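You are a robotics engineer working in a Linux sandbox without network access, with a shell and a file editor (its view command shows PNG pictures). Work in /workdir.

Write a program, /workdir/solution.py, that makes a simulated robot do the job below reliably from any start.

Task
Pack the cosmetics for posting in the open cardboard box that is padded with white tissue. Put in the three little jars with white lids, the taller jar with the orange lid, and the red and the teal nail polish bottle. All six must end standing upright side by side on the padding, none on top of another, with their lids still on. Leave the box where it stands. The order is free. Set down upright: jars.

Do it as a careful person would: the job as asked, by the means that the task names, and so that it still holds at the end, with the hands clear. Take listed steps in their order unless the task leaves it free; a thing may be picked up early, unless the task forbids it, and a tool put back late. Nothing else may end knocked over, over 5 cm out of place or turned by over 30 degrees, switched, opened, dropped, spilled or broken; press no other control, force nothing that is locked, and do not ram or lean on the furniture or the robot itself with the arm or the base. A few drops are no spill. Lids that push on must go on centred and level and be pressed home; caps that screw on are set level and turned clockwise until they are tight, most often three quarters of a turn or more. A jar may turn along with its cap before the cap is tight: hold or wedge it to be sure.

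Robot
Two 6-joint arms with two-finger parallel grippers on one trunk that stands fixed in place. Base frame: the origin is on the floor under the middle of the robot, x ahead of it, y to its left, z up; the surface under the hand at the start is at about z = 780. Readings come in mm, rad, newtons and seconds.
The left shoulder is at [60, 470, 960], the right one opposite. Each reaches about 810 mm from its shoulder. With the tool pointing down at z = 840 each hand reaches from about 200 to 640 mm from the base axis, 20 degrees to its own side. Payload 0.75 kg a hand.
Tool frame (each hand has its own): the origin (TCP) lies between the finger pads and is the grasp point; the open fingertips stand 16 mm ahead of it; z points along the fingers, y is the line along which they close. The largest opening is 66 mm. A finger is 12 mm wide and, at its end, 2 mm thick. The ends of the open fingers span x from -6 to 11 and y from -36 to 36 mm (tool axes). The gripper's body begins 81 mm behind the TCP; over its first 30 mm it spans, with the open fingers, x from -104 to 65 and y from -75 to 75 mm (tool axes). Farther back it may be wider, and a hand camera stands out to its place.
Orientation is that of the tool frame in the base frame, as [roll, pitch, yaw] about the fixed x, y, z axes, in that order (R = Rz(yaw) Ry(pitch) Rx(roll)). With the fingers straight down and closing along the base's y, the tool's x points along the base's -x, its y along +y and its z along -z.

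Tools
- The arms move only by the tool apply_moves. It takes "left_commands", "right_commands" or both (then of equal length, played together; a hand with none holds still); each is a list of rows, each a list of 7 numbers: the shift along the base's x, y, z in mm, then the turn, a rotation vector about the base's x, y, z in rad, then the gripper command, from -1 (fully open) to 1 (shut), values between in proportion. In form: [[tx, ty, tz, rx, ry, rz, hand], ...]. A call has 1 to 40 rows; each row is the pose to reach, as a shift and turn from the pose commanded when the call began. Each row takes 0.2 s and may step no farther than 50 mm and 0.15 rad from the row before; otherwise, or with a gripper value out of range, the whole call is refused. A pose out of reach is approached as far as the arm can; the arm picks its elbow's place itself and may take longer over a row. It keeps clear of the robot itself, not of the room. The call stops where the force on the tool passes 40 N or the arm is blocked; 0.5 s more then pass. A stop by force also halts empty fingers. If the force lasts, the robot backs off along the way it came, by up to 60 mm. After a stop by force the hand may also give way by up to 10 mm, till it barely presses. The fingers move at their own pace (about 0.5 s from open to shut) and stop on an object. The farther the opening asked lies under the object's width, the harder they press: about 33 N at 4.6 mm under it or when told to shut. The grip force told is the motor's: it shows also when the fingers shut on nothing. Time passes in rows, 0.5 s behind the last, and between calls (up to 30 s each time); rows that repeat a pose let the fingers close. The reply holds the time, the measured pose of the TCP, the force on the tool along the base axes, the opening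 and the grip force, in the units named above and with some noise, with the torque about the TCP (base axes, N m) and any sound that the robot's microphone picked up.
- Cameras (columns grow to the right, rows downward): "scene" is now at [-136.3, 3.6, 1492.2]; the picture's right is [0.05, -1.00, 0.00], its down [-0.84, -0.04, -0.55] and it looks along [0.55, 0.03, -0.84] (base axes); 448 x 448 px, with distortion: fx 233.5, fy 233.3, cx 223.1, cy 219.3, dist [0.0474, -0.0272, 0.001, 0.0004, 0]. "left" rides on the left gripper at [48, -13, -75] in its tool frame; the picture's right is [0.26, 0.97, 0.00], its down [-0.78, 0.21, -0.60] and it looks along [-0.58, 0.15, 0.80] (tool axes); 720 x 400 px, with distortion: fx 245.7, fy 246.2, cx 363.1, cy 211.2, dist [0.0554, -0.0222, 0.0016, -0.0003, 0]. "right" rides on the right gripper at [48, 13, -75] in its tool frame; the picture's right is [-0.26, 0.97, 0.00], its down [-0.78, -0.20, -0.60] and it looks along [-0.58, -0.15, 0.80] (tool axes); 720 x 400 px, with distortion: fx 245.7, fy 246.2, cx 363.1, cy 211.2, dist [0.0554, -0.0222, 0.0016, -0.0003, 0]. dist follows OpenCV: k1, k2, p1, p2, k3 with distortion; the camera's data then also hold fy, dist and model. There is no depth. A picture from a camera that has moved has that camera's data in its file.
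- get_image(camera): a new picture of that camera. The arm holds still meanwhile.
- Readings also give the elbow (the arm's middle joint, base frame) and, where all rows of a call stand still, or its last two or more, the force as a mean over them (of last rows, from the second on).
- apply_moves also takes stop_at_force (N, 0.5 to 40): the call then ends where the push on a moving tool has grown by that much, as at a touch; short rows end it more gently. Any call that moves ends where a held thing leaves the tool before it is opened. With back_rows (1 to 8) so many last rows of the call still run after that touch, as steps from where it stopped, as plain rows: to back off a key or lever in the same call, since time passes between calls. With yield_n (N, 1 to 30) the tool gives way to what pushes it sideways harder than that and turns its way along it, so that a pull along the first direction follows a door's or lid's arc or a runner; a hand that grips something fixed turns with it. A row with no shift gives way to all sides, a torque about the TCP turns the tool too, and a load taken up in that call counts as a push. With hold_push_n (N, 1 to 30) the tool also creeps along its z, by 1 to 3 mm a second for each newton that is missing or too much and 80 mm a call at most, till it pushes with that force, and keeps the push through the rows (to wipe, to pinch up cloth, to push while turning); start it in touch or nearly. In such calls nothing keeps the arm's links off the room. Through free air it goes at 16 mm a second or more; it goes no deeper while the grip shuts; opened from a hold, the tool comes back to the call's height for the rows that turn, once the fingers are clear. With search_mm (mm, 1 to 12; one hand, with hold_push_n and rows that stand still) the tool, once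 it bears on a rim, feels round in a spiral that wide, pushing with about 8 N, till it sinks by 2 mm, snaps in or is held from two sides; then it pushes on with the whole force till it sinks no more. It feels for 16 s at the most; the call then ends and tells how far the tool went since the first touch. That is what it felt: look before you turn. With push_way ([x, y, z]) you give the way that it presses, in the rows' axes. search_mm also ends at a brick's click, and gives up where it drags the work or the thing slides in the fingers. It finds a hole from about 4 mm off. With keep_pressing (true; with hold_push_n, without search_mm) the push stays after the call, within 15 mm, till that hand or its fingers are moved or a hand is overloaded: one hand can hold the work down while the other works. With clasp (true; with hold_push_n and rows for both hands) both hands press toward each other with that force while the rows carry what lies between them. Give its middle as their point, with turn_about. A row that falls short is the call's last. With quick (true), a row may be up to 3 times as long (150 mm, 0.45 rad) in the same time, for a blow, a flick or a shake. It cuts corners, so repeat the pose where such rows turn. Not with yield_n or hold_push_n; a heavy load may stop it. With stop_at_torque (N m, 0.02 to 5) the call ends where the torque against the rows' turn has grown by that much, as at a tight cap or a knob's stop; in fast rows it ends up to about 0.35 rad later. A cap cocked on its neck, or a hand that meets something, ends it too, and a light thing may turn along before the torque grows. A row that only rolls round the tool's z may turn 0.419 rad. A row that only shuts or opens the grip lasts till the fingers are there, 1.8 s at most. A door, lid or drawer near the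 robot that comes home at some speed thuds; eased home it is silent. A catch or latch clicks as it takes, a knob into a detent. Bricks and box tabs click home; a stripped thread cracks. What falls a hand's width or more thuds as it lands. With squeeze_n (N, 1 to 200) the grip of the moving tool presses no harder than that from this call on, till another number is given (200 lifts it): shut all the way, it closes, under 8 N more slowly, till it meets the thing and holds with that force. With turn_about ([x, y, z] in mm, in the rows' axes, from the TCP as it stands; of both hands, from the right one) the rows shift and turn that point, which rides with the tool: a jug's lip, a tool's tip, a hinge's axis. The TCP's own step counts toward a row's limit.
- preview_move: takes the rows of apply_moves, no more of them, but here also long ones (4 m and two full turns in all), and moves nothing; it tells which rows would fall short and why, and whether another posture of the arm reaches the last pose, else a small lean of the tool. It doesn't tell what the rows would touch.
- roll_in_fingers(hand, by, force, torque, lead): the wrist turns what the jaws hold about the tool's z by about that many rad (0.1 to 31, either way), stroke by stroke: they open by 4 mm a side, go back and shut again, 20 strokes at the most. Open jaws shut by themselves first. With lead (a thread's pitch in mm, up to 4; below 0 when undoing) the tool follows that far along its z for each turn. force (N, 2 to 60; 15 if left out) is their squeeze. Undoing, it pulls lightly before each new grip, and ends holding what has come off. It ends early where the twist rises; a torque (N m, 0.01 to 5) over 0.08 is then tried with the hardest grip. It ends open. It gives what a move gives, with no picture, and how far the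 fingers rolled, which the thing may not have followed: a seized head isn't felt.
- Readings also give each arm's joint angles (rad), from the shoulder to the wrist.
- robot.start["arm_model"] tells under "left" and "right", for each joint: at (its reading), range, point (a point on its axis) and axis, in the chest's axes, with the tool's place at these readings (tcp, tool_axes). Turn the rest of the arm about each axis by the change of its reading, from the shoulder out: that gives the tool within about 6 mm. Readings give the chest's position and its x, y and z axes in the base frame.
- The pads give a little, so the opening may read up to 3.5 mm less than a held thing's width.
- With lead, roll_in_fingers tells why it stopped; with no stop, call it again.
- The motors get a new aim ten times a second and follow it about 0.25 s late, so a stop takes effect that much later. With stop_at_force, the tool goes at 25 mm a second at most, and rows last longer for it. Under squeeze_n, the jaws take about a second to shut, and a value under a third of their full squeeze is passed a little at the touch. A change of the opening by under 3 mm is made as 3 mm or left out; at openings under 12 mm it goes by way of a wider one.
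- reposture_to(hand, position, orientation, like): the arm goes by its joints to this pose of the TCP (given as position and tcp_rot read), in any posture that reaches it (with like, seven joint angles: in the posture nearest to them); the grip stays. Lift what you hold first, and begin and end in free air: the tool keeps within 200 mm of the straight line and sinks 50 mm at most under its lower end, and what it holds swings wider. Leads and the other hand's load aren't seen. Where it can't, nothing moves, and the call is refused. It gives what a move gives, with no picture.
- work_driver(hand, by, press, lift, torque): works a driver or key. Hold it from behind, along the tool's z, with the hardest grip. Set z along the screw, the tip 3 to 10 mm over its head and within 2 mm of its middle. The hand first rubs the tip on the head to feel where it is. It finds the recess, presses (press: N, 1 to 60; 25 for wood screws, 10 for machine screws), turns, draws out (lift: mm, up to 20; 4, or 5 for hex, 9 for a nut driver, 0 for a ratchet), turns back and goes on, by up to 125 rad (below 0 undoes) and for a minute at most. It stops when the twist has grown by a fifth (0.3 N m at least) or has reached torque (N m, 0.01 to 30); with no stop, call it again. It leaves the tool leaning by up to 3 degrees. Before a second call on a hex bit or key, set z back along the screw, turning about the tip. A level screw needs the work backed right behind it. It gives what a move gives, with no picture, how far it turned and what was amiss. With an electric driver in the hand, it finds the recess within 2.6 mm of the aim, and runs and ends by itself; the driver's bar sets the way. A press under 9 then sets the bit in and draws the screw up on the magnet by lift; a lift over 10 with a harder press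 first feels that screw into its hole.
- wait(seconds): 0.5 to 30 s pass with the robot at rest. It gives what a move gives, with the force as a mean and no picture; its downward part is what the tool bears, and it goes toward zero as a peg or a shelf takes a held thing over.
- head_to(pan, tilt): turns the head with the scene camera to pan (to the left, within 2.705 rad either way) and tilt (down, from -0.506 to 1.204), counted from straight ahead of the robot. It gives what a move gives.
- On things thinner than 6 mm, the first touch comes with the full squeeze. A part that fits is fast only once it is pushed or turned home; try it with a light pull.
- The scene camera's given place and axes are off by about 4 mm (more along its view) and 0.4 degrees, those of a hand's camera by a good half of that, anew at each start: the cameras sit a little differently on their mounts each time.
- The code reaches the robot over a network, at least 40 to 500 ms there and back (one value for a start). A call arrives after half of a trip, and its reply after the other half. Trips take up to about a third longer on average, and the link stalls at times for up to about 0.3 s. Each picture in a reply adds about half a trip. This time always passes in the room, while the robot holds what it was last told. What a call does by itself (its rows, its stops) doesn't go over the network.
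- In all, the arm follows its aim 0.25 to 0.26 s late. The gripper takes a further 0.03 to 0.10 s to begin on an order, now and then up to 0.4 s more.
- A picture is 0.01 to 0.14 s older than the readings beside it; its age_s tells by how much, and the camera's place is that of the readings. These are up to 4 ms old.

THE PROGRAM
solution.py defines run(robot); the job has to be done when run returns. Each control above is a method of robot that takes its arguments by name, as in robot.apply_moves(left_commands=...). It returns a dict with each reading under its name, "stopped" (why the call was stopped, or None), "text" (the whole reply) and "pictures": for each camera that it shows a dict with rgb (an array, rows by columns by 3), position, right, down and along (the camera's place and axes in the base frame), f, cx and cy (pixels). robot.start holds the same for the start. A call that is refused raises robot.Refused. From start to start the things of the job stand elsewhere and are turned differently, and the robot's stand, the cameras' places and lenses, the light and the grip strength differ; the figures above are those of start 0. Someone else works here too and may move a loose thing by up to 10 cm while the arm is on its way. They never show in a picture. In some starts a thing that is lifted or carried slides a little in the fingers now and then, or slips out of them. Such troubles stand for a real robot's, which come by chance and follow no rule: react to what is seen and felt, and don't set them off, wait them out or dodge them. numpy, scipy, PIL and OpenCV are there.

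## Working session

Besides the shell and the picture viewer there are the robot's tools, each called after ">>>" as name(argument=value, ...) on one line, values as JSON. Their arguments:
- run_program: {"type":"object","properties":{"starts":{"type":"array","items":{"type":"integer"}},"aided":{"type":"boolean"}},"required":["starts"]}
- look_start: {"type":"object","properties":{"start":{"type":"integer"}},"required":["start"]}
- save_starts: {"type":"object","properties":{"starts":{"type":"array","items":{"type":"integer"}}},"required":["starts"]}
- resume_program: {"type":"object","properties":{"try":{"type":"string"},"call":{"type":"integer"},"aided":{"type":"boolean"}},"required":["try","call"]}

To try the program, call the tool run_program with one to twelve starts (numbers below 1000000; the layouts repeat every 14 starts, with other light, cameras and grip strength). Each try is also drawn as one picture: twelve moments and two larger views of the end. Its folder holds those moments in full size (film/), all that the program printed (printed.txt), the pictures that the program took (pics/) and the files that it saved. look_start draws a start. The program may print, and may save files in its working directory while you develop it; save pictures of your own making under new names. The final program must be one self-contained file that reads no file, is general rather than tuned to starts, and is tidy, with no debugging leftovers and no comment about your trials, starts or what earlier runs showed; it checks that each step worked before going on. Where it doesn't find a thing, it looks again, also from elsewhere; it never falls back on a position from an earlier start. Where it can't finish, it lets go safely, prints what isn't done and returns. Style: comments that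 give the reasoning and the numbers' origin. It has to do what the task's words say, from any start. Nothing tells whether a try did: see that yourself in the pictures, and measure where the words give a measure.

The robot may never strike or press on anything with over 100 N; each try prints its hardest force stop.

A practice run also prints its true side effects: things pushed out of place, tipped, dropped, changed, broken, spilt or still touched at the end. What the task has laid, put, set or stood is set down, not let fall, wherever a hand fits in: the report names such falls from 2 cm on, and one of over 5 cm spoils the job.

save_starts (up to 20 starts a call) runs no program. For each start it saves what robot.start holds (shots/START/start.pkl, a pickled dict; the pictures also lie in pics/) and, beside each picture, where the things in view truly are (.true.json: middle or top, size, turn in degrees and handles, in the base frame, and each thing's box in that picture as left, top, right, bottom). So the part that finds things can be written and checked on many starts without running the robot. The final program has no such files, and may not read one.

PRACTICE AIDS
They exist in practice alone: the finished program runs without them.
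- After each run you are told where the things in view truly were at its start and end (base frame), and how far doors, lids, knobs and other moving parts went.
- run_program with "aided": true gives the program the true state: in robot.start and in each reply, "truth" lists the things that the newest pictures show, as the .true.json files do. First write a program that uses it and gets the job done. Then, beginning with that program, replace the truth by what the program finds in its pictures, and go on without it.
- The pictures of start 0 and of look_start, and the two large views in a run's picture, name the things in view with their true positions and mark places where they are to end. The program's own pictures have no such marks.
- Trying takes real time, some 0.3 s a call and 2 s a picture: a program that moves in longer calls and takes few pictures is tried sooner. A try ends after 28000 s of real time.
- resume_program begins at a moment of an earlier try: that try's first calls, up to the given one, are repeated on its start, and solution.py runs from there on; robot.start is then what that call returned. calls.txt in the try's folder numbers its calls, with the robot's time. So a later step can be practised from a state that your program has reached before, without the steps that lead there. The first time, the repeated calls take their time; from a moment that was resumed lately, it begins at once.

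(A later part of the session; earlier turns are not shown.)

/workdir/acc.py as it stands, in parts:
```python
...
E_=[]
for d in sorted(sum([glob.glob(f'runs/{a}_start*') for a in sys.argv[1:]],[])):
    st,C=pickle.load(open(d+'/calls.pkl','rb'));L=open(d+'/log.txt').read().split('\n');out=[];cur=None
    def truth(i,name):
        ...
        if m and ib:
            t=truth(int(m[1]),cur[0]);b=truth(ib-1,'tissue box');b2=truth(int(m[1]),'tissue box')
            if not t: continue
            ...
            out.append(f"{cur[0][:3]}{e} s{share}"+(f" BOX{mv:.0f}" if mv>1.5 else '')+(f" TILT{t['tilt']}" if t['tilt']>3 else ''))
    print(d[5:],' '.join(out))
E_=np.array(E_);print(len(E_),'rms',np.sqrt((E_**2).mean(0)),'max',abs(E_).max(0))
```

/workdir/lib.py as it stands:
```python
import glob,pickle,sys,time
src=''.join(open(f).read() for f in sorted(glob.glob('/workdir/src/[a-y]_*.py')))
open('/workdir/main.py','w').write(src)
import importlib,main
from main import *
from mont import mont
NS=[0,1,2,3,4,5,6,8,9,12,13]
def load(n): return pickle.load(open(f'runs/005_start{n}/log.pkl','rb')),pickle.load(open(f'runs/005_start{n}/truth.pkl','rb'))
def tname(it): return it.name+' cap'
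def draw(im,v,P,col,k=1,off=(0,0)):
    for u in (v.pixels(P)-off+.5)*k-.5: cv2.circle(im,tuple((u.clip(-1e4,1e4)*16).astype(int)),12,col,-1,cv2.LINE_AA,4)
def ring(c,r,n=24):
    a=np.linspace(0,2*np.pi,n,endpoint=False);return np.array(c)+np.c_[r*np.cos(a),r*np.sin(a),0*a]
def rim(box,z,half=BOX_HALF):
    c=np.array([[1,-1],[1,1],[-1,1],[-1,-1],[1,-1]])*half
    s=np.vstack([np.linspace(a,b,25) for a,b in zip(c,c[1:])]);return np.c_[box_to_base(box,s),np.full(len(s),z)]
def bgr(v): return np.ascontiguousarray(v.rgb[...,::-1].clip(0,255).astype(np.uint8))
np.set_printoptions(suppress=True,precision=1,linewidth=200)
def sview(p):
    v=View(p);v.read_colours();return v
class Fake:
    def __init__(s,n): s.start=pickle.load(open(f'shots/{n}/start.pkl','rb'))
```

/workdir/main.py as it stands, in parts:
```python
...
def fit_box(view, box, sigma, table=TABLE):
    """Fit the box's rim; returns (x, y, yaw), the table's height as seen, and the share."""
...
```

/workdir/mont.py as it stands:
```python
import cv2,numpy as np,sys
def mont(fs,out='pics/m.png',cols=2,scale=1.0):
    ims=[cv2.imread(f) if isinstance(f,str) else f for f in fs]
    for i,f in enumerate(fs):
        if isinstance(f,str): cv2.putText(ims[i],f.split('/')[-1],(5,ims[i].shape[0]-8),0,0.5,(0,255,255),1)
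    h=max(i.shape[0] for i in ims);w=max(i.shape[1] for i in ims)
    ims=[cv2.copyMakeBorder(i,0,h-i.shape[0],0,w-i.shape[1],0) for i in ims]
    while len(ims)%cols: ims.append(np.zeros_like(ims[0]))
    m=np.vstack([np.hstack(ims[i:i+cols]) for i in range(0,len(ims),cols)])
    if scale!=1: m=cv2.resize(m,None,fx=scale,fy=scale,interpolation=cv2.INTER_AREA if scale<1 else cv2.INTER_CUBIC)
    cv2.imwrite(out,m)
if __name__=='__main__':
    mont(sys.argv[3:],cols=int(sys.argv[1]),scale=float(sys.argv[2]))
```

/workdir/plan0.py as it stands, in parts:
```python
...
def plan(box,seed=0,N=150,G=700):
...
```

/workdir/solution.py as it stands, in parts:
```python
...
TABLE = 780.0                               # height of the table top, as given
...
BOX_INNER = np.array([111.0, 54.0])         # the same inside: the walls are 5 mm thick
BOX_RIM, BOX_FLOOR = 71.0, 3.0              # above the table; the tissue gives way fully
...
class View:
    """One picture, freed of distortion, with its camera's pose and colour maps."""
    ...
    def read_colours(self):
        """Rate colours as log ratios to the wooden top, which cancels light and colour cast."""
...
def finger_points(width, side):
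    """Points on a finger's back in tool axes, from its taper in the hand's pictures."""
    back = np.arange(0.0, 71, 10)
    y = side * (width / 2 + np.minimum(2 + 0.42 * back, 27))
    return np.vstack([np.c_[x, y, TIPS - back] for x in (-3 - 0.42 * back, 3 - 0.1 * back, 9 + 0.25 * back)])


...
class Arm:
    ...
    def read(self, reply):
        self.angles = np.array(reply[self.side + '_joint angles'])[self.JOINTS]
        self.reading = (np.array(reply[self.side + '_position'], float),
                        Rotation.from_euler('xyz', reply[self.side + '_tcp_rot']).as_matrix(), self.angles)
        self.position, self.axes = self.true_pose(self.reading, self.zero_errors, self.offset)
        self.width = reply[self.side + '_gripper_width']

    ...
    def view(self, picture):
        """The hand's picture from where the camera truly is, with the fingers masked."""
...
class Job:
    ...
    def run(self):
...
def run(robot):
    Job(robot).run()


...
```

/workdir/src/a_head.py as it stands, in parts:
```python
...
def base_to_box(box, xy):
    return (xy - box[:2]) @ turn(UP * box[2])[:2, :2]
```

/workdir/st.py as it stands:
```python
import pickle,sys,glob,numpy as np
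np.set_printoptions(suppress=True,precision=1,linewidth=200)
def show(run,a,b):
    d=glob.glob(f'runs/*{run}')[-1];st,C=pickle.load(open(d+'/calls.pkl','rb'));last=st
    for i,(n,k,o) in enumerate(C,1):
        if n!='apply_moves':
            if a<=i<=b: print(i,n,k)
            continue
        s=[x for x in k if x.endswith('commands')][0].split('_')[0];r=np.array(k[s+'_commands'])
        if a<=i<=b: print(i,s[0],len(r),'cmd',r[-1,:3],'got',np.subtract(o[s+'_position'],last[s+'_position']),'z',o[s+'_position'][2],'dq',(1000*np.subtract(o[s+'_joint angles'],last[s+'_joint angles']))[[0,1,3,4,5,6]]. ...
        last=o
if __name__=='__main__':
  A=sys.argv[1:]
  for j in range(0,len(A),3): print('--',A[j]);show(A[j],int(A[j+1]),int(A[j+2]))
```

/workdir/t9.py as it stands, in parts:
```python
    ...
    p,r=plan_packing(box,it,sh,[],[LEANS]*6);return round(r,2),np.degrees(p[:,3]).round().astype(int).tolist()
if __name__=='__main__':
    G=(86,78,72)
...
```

View /workdir/pics/m.png

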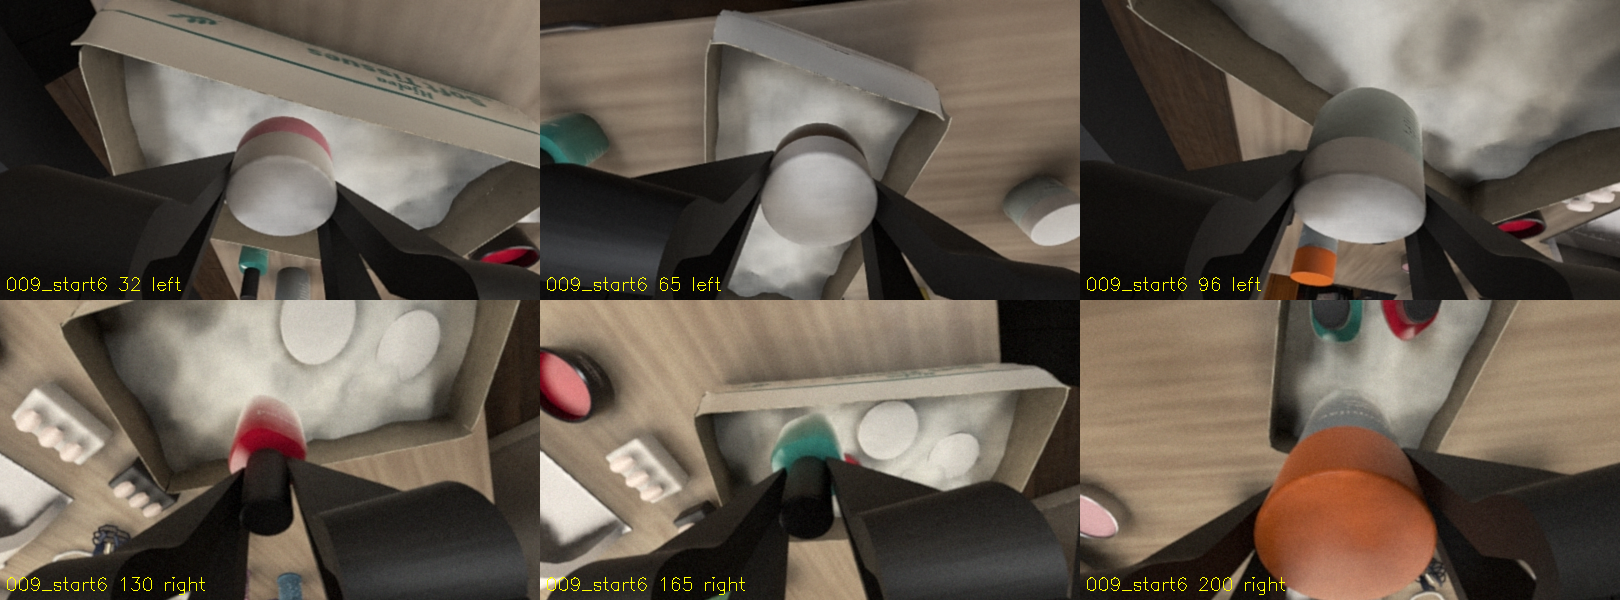

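```bash
cd /workdir && sed -i "s/b=truth(ib-1,'tissue box');b2=truth(int(m\[1\]),'tissue box')/b=truth(ib-1,'tissue box') or b0;b2=truth(int(m[1]),'tissue box') or b/" acc.py && sed -i "s/print(d\[5:\],' '.join(out))/print(d[5:],'flip' if np.cos(np.radians(b0['yaw'])-yaw_est)<0 else 'same',' '.join(out))/" acc.py && python acc.py 009; python st.py 009_start6 30 51
```

```text
009_start0 flip lip[-2.3 -2.6] s1.00 bro[-2.5 -5.3] s1.00 eye[-3.2 -2.9] s0.96 red[ 2.1 -3.1] s1.00 tea[-1.2 -3.6] s1.00 nig[ 1.9 -4. ] s1.00
009_start1 flip lip[ 0.  -3.2] s1.00 bro[-1.4 -3.1] s0.98 eye[ 0.3 -3.7] s1.00 tea[-1.4 -0.1] s1.00 nig[-0.4 -0.1] s1.00
009_start10 flip lip[-2.9 -6.7] s1.00 bro[-1.9 -2.3] s1.00 eye[-2.3 -2.5] s0.94 red[ 1.3 -2.4] s1.00 tea[ 0.4 -2.8] s1.00 nig[ 2.4 -3.1] s1.00
009_start11 flip lip[-4.4 -2.1] s1.00 bro[-3.6 -3.2] s1.00 eye[-3.8 -3.8] s1.00 red[ 1.9 -2.9] s1.00 tea[-2.2 -2.3] s1.00 nig[0.8 0.1] s0.90
009_start2 flip lip[ 0.2 -3.2] s1.00 bro[-0.2 -4.3] s1.00 eye[ 1.8 -0.9] s1.00 red[-0.7 -1.4] s1.00
009_start4 flip lip[-3.6 -2.7] s1.00 bro[-1.3 -0.7] s0.86 eye[-3.6 -1.8] s1.00 red[ 0.  -1.7] s1.00 nig[ 2.9 -4.4] s1.00
009_start6 flip lip[ -9.7 -18.6] s0.79 BOX11 bro[-7.7 -5.9] s0.81 BOX4 eye[-7.  -2.9] s1.00 red[-2.1 10.6] s0.71 tea[-0.8  5.5] s0.91 nig[-10.3   1.1] s0.97 BOX4
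009_start8 same lip[-0.3  1.7] s0.96 bro[0.5 1.5] s1.00 eye[-1.  -0.3] s0.98 red[ 2.6 -2.1] s1.00 tea[ 3.8 -0.2] s1.00 nig[4.3 0.9] s0.98
44 rms [3.4 4.4] max [10.3 18.6]
-- 009_start6
30 get_image {'camera': 'left'}
31 l 18 cmd [  -4.1 -253.7  -22.2] got [   0.6 -252.8  -11.2] z 881.8 dq [  330   747 -1243   -18   525   -78] F [-17  27  -3] w 35.7 dt 4.9 
32 get_image {'camera': 'left'}
33 l 3 cmd [-8.8 -2.  15.1] got [-9.1 -0.1 -9.1] z 872.7 dq [ 13 -15  57  -1 -35  15] F [ 19 -30   0] w 35.7 dt 1.8 
34 l 1 cmd [ -0.7  -0.5 -11.9] got [ -1.2   0.4 -12. ] z 860.7 dq [  3 -16  72  -4 -73   0] F [ 18 -29  -2] w 35.7 dt 0.9 
35 l 3 cmd [  0.2   3.9 -34.6] got [ 0.9 -1.4 -6.1] z 854.6 dq [  0   5  12   2 -26  -1] F [ 3 -4  6] w 35.7 dt 1.4 
36 l 1 cmd [ 0.4 -0.8 -0.3] got [-1.1  1.2 -5.3] z 849.3 dq [ 0  9  0  3  3 -9] F [-15  24  -1] w 35.7 dt 0.9 
37 l 3 cmd [ -1.7   3.4 -18.4] got [ -1.9   3.2 -13.9] z 835.4 dq [  0   0  47   4 -42  -9] F [ 3 -4  4] w 35.7 dt 1.4 
38 l 1 cmd [ 4.1 -6.  -0.5] got [ 2.4 -2.9 -5.9] z 829.5 dq [ -2  24 -28  -2   4   5] F [-11  19   2] w 35.7 dt 0.9 
39 l 1 cmd [ -4.1   1.5 -15.7] got [  0.1  -1.  -10.3] z 819.2 dq [  2   7  25   0 -42   0] F [ 3 -4  4] w 35.7 dt 0.9 
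40 l 1 cmd [  0.9   1.8 -12. ] got [-0.3 -0.9 -7.1] z 812.1 dq [  0   9   9   5 -21 -17] F [-6  9  8] w 35.7 dt 1.0 
41 l 1 cmd [ 1.1 -0.1 -0.4] got [-0.7 -0.7 -0.4] z 811.7 dq [  2  10 -21   0  17  11] F [-13  20   6] w 35.7 dt 1.0 
42 l 1 cmd [-0.6  4.3 -7.5] got [ 0.  -1.  -1.6] z 810.1 dq [  1  -1   8  -1 -15  -4] F [ 10 -21  13] w 35.7 dt 0.9 
43 l 1 cmd [-0.8  4.  -4. ] got [ 0.2  0.8 -0.1] z 810.0 dq [-3 -2  4  3  1 -7] F [-1 -5 14] w 35.7 dt 0.9 
44 l 1 cmd [ 0.9  1.7 -3.8] got [  0.1   5.5 -10.1] z 799.9 dq [-3 12  9 -2  2 11] F [ 0 -4 10] w 35.7 dt 1.0 
45 l 1 cmd [-2.  -3.9 -4. ] got [ 0.1 -1.9 -1. ] z 798.9 dq [  1   2   1  -1 -12   1] F [  8 -14  16] w 35.4 dt 1.0 
46 l 1 cmd [-0.3 -1.  -4. ] got [ 0.  -2.1 -0.4] z 798.5 dq [  0  -5  13   7 -23  -3] F [  8 -17  17] w 35.7 dt 0.9 
47 l 1 cmd [ 1.3 -0.7 -0.4] got [-0.3 -0.7 -0.5] z 798.0 dq [ 2  5 -9 -4  7  2] F [-12  17  14] w 35.7 dt 1.0 
48 l 3 cmd [0. 0. 0.] got [-0.3  0.2 -1. ] z 797.0 dq [ 2  3 -2 -2  0 -9] F [-5  5 13] w 45.2 dt 1.5 
49 l 3 cmd [ 3.7 -5.5 33.3] got [ 0.   4.5 -0.1] z 796.9 dq [ -4   0  -2  -3  23 -11] F [-9 12 -3] w 45.6 dt 1.3 
50 l 2 cmd [-1.  -4.1 30.3] got [ 0.8 -2.4 17.5] z 814.4 dq [  0 -10 -42  -2  52  28] F [-1  1 -9] w 45.6 dt 1.2 
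51 l 7 cmd [-0.1 -1.3 68.1] got [ 1.6 -3.6 69.2] z 883.6 dq [   2  -66 -103   -9  145   18] F [-1  1 -8] w 45.6 dt 2.2 
```

```bash
cd /workdir && cat > replay.py <<'E'
"""Replay a run's own solution.py on its recorded replies, collecting the box views."""
import pickle,glob,sys,numpy as np,copy,os
def replay(d):
    st,C=pickle.load(open(d+'/calls.pkl','rb'));G={'__name__':'rp'};src=open(d+'/solution.py').read()
    import types;m=types.ModuleType('rp');sys.modules['rp']=m;exec(compile(src,'sol','exec'),m.__dict__);out=[];state={'i':0}
    class Rb:
        start=st
        class Refused(Exception):pass
        def __getattr__(s,n):
            def f(**k):
                c=C[state['i']];state['i']+=1;assert c[0]==n,(state,c[0],n);return c[2]
            return f
    fb=m.fit_box;job=m.Job(Rb())
    def spy(view,box,sigma,*a,**k):
        r=fb(view,box,sigma,*a,**k);c=C[state['i']-1]
        if c[1]['camera']!='scene':
            arm=job.arms[c[1]['camera']]
            out.append(dict(run=d[5:],i=state['i'],side=arm.side,pic=c[2]['pictures'][arm.side],truth=c[2].get('truth'),eye=view.eye,axes=view.axes,free=view.free.astype(np.uint8),box=np.array(box),fit=r,item=job.held and job.held.name,tcp=arm.position,tool=arm.axes,hold=getattr(job,'hold',None),step=job.held and job.plan[job.held][1]))
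        return r
    m.fit_box=spy
    try: job.run()
    except Exception as e: print(d,'ended',repr(e)[:100])
    for o in out:
        after=[t for c in C[o['i']:] if c[0]=='get_image' for t in c[2].get('truth',[]) if o['item'] and t['name'].startswith(o['item']) and 'centre' in t]
        o['after']=after[0] if after else None
    return out
if __name__=='__main__':
    for a in sys.argv[1:]:
        O=sum([replay(d) for d in sorted(glob.glob(f'runs/{a}_start*'))],[]);pickle.dump(O,open(f'pics/boxviews_{a}.pkl','wb'));print(len(O))
E
OMP_NUM_THREADS=1 python replay.py 009
cat > bv.py <<'E'
from lib import *
def mk(o):
    v=View(o['pic'],o['eye'],o['axes']);v.free=o['free'].astype(np.float32);v.read_colours();return v
if __name__=='__main__':
  O=pickle.load(open('pics/boxviews_009.pkl','rb'));ims=[]
  for o in O:
    if (o['run'],o['i']) in [('009_start6',32),('009_start6',65)] or (o['run'] in('009_start10','009_start0') and o['item'] in('lip balm',)):
        v=mk(o);im=cv2.resize(bgr(v)[:320,60:680],None,fx=1.3,fy=1.3);draw(im,v,rim(o['fit'][0],o['fit'][1]+BOX_RIM,BOX_INNER-.5),(0,0,255),1.3,(60,0));draw(im,v,rim(o['box'],TABLE+BOX_RIM,BOX_INNER-.5),(0,255,0),1.3,(60,0));ims.append(im)
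  mont(ims,cols=2)
E
python bv.py
```

```text
the arm was stopped as it lifted the red nail polish
the arm was stopped as it lifted the teal nail polish
the night cream is not where it stood
the night cream is not where it stood
the night cream is not where it stood
the night cream is not where it stood
the night cream is not where it stood
the night cream is not where it stood
the night cream is not where it stood
the arm was stopped as it lifted the red nail polish
the arm was stopped as it lifted the teal nail polish
the arm was stopped as it lifted the teal nail polish
44
```

View /workdir/pics/m.png

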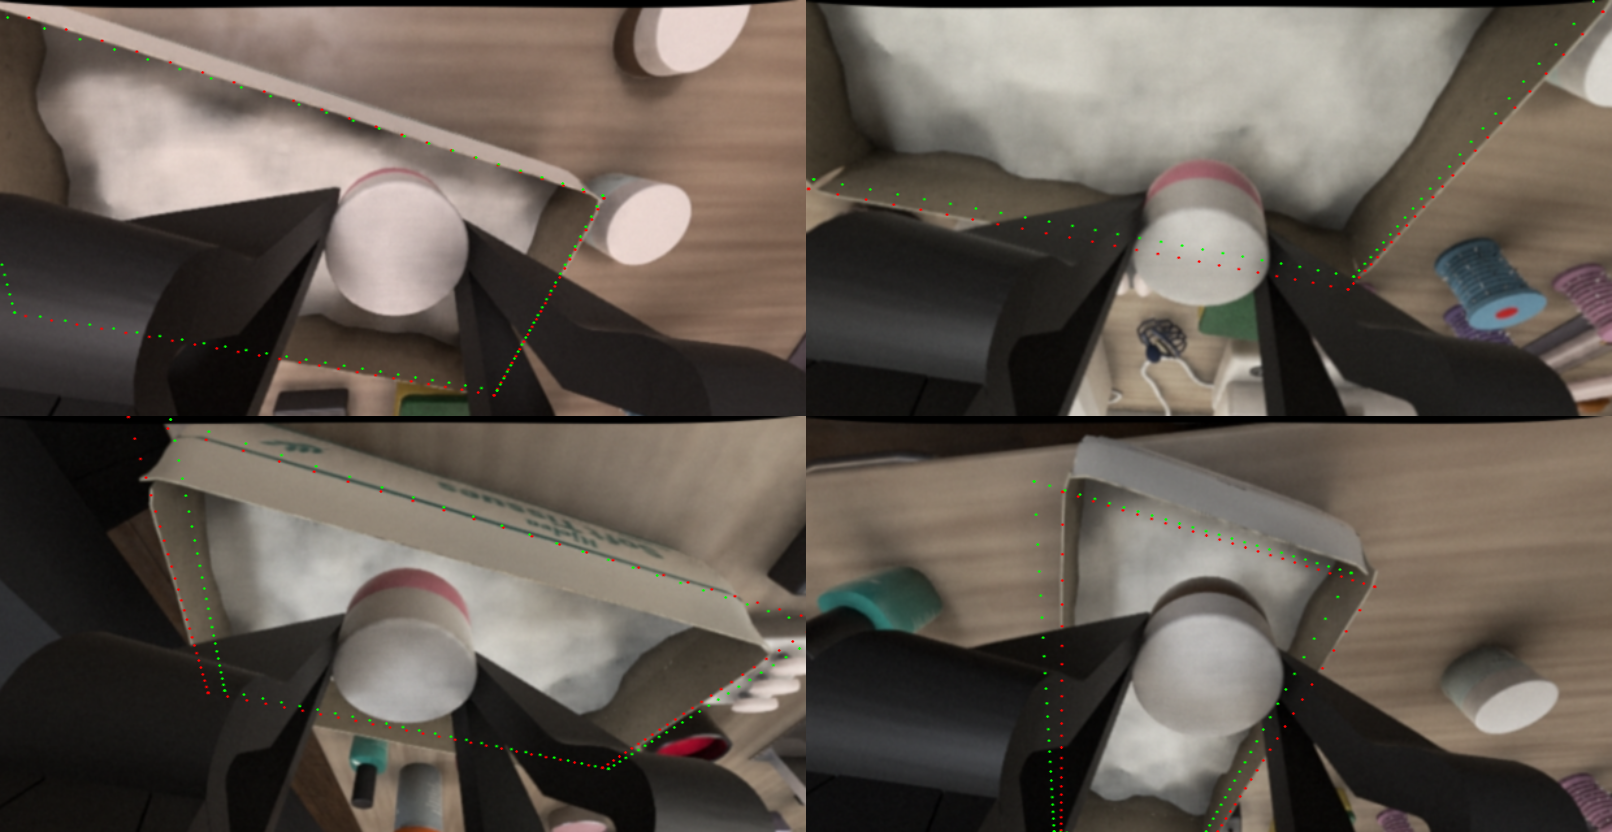

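```bash
cd /workdir && OMP_NUM_THREADS=1 python replay.py 008 | tail -1
cat > t10.py <<'E'
from bv import *
from multiprocessing import Pool
O=pickle.load(open('pics/boxviews_009.pkl','rb'))+pickle.load(open('pics/boxviews_008.pkl','rb'))
def f(k):
    o=O[k];v=mk(o);rng=np.random.default_rng(k);res=[]
    for t in range(6):
        g=o['fit'][0]+rng.normal(size=3)*[8,8,0.03]*(t>0)
        res.append(fit_box(v,g,[9,9,4,0.04,0]))
    best=max(res,key=lambda r:r[2])
    d=lambda r:np.linalg.norm(base_to_box(best[0],r[0][:2]))+100*abs(r[0][2]-best[0][2])
    return f"{o['run']} {o['i']} {o['item'][:4]} used {o['fit'][2]:.2f} best {best[2]:.2f} d {d(o['fit']):.1f} z {best[1]-TABLE:.1f} wrong "+str([(round(d(r)),round(r[2],2)) for r in res if d(r)>4]),best[2],sum(d(r)>4 for r in res),d(o['fit'])
if __name__=='__main__':
    t=time.time()
    with Pool(2) as P: R=P.map(f,range(len(O)))
    for r in R:
        if r[1]<0.92 or r[2] or r[3]>4: print(r[0])
    print(len(R),sum(r[2] for r in R),time.time()-t)
E
OMP_NUM_THREADS=1 python t10.py
```

```text
55
009_start0 128 red  used 1.00 best 1.00 d 0.0 z 2.9 wrong [(11, 0.86)]
009_start0 161 teal used 1.00 best 1.00 d 0.0 z 2.8 wrong [(11, 1.0), (5, 1.0), (10, 1.0)]
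009_start1 93 eye  used 1.00 best 1.00 d 0.0 z 2.1 wrong [(16, 0.64)]
009_start10 32 lip  used 1.00 best 0.96 d 1.0 z 3.2 wrong [(23, 0.49)]
009_start10 128 red  used 1.00 best 1.00 d 0.0 z 5.5 wrong [(9, 0.93)]
009_start11 31 lip  used 1.00 best 1.00 d 0.0 z 2.8 wrong [(13, 0.92), (13, 0.92)]
009_start11 63 brow used 1.00 best 1.00 d 5.0 z 2.0 wrong [(15, 0.86), (26, 0.7), (15, 0.86), (14, 0.71), (5, 1.0)]
009_start11 159 teal used 1.00 best 1.00 d 0.0 z 3.3 wrong [(8, 0.92)]
009_start11 190 nigh used 0.90 best 1.00 d 3.9 z 3.0 wrong [(6, 0.81), (8, 0.78), (8, 0.8), (19, 0.72)]
009_start2 63 brow used 1.00 best 1.00 d 0.0 z 2.5 wrong [(7, 0.7)]
009_start2 94 eye  used 1.00 best 1.00 d 0.5 z 2.5 wrong [(18, 1.0), (8, 1.0), (15, 1.0), (8, 1.0), (11, 1.0)]
009_start4 63 brow used 0.86 best 0.86 d 0.0 z 0.8 wrong []
009_start6 32 lip  used 0.79 best 0.99 d 13.2 z 1.9 wrong [(13, 0.79), (13, 0.79), (13, 0.79), (13, 0.79), (13, 0.79)]
009_start6 65 brow used 0.81 best 0.82 d 7.5 z 5.7 wrong [(4, 0.76), (4, 0.76)]
009_start6 130 red  used 0.71 best 0.98 d 15.5 z 2.2 wrong [(15, 0.74), (15, 0.74)]
009_start6 165 teal used 0.91 best 0.98 d 9.9 z 2.9 wrong [(10, 0.91), (10, 0.91)]
009_start6 200 nigh used 0.97 best 1.00 d 8.7 z 3.8 wrong [(8, 0.97), (10, 0.9), (24, 0.88), (17, 0.9)]
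009_start8 216 nigh used 0.98 best 1.00 d 2.6 z 2.8 wrong [(10, 0.89)]
008_start0 32 lip  used 1.00 best 1.00 d 0.5 z 3.1 wrong [(7, 0.87)]
008_start0 141 red  used 0.98 best 0.98 d 0.0 z 5.5 wrong [(12, 0.8)]
008_start1 32 lip  used 0.98 best 0.98 d 0.1 z 5.0 wrong [(19, 0.72)]
008_start1 94 eye  used 1.00 best 1.00 d 0.1 z 2.3 wrong [(18, 0.71), (18, 0.71)]
008_start10 61 brow used 1.00 best 1.00 d 0.0 z 4.5 wrong [(13, 0.79)]
008_start10 199 nigh used 1.00 best 1.00 d 1.0 z 0.2 wrong [(12, 1.0), (15, 0.83)]
008_start2 32 lip  used 0.99 best 0.97 d 0.0 z 2.7 wrong [(16, 0.84)]
008_start2 101 eye  used 1.00 best 1.00 d 0.1 z 2.2 wrong [(20, 0.59), (7, 0.95)]
008_start5 106 eye  used 0.96 best 0.96 d 0.0 z 1.4 wrong [(5, 0.88)]
008_start5 180 teal used 1.00 best 1.00 d 0.4 z 2.7 wrong [(5, 1.0)]
008_start6 36 lip  used 0.70 best 1.00 d 8.9 z 6.7 wrong [(14, 0.97), (6, 1.0), (7, 0.97), (12, 1.0)]
008_start6 72 brow used 0.74 best 0.77 d 2.3 z 2.5 wrong [(4, 0.77), (4, 0.77)]
008_start6 136 red  used 0.86 best 0.97 d 10.1 z 2.9 wrong [(10, 0.85), (10, 0.86), (10, 0.85), (10, 0.86), (10, 0.86)]
008_start7 144 red  used 0.91 best 1.00 d 2.7 z 5.0 wrong [(8, 0.92)]
008_start7 210 nigh used 0.94 best 0.97 d 7.1 z 4.9 wrong [(7, 0.94), (8, 0.94), (6, 0.94), (7, 0.94), (20, 0.93)]
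008_start8 33 lip  used 0.91 best 0.93 d 0.0 z 2.8 wrong [(11, 0.76)]
008_start8 129 red  used 1.00 best 1.00 d 0.5 z 4.7 wrong [(5, 0.93)]
008_start8 156 teal used 0.89 best 1.00 d 4.3 z 5.1 wrong [(4, 0.89), (4, 0.89)]
008_start9 185 teal used 1.00 best 1.00 d 0.2 z 6.8 wrong [(5, 0.83), (5, 0.82)]
99 77 15.430496454238892
```

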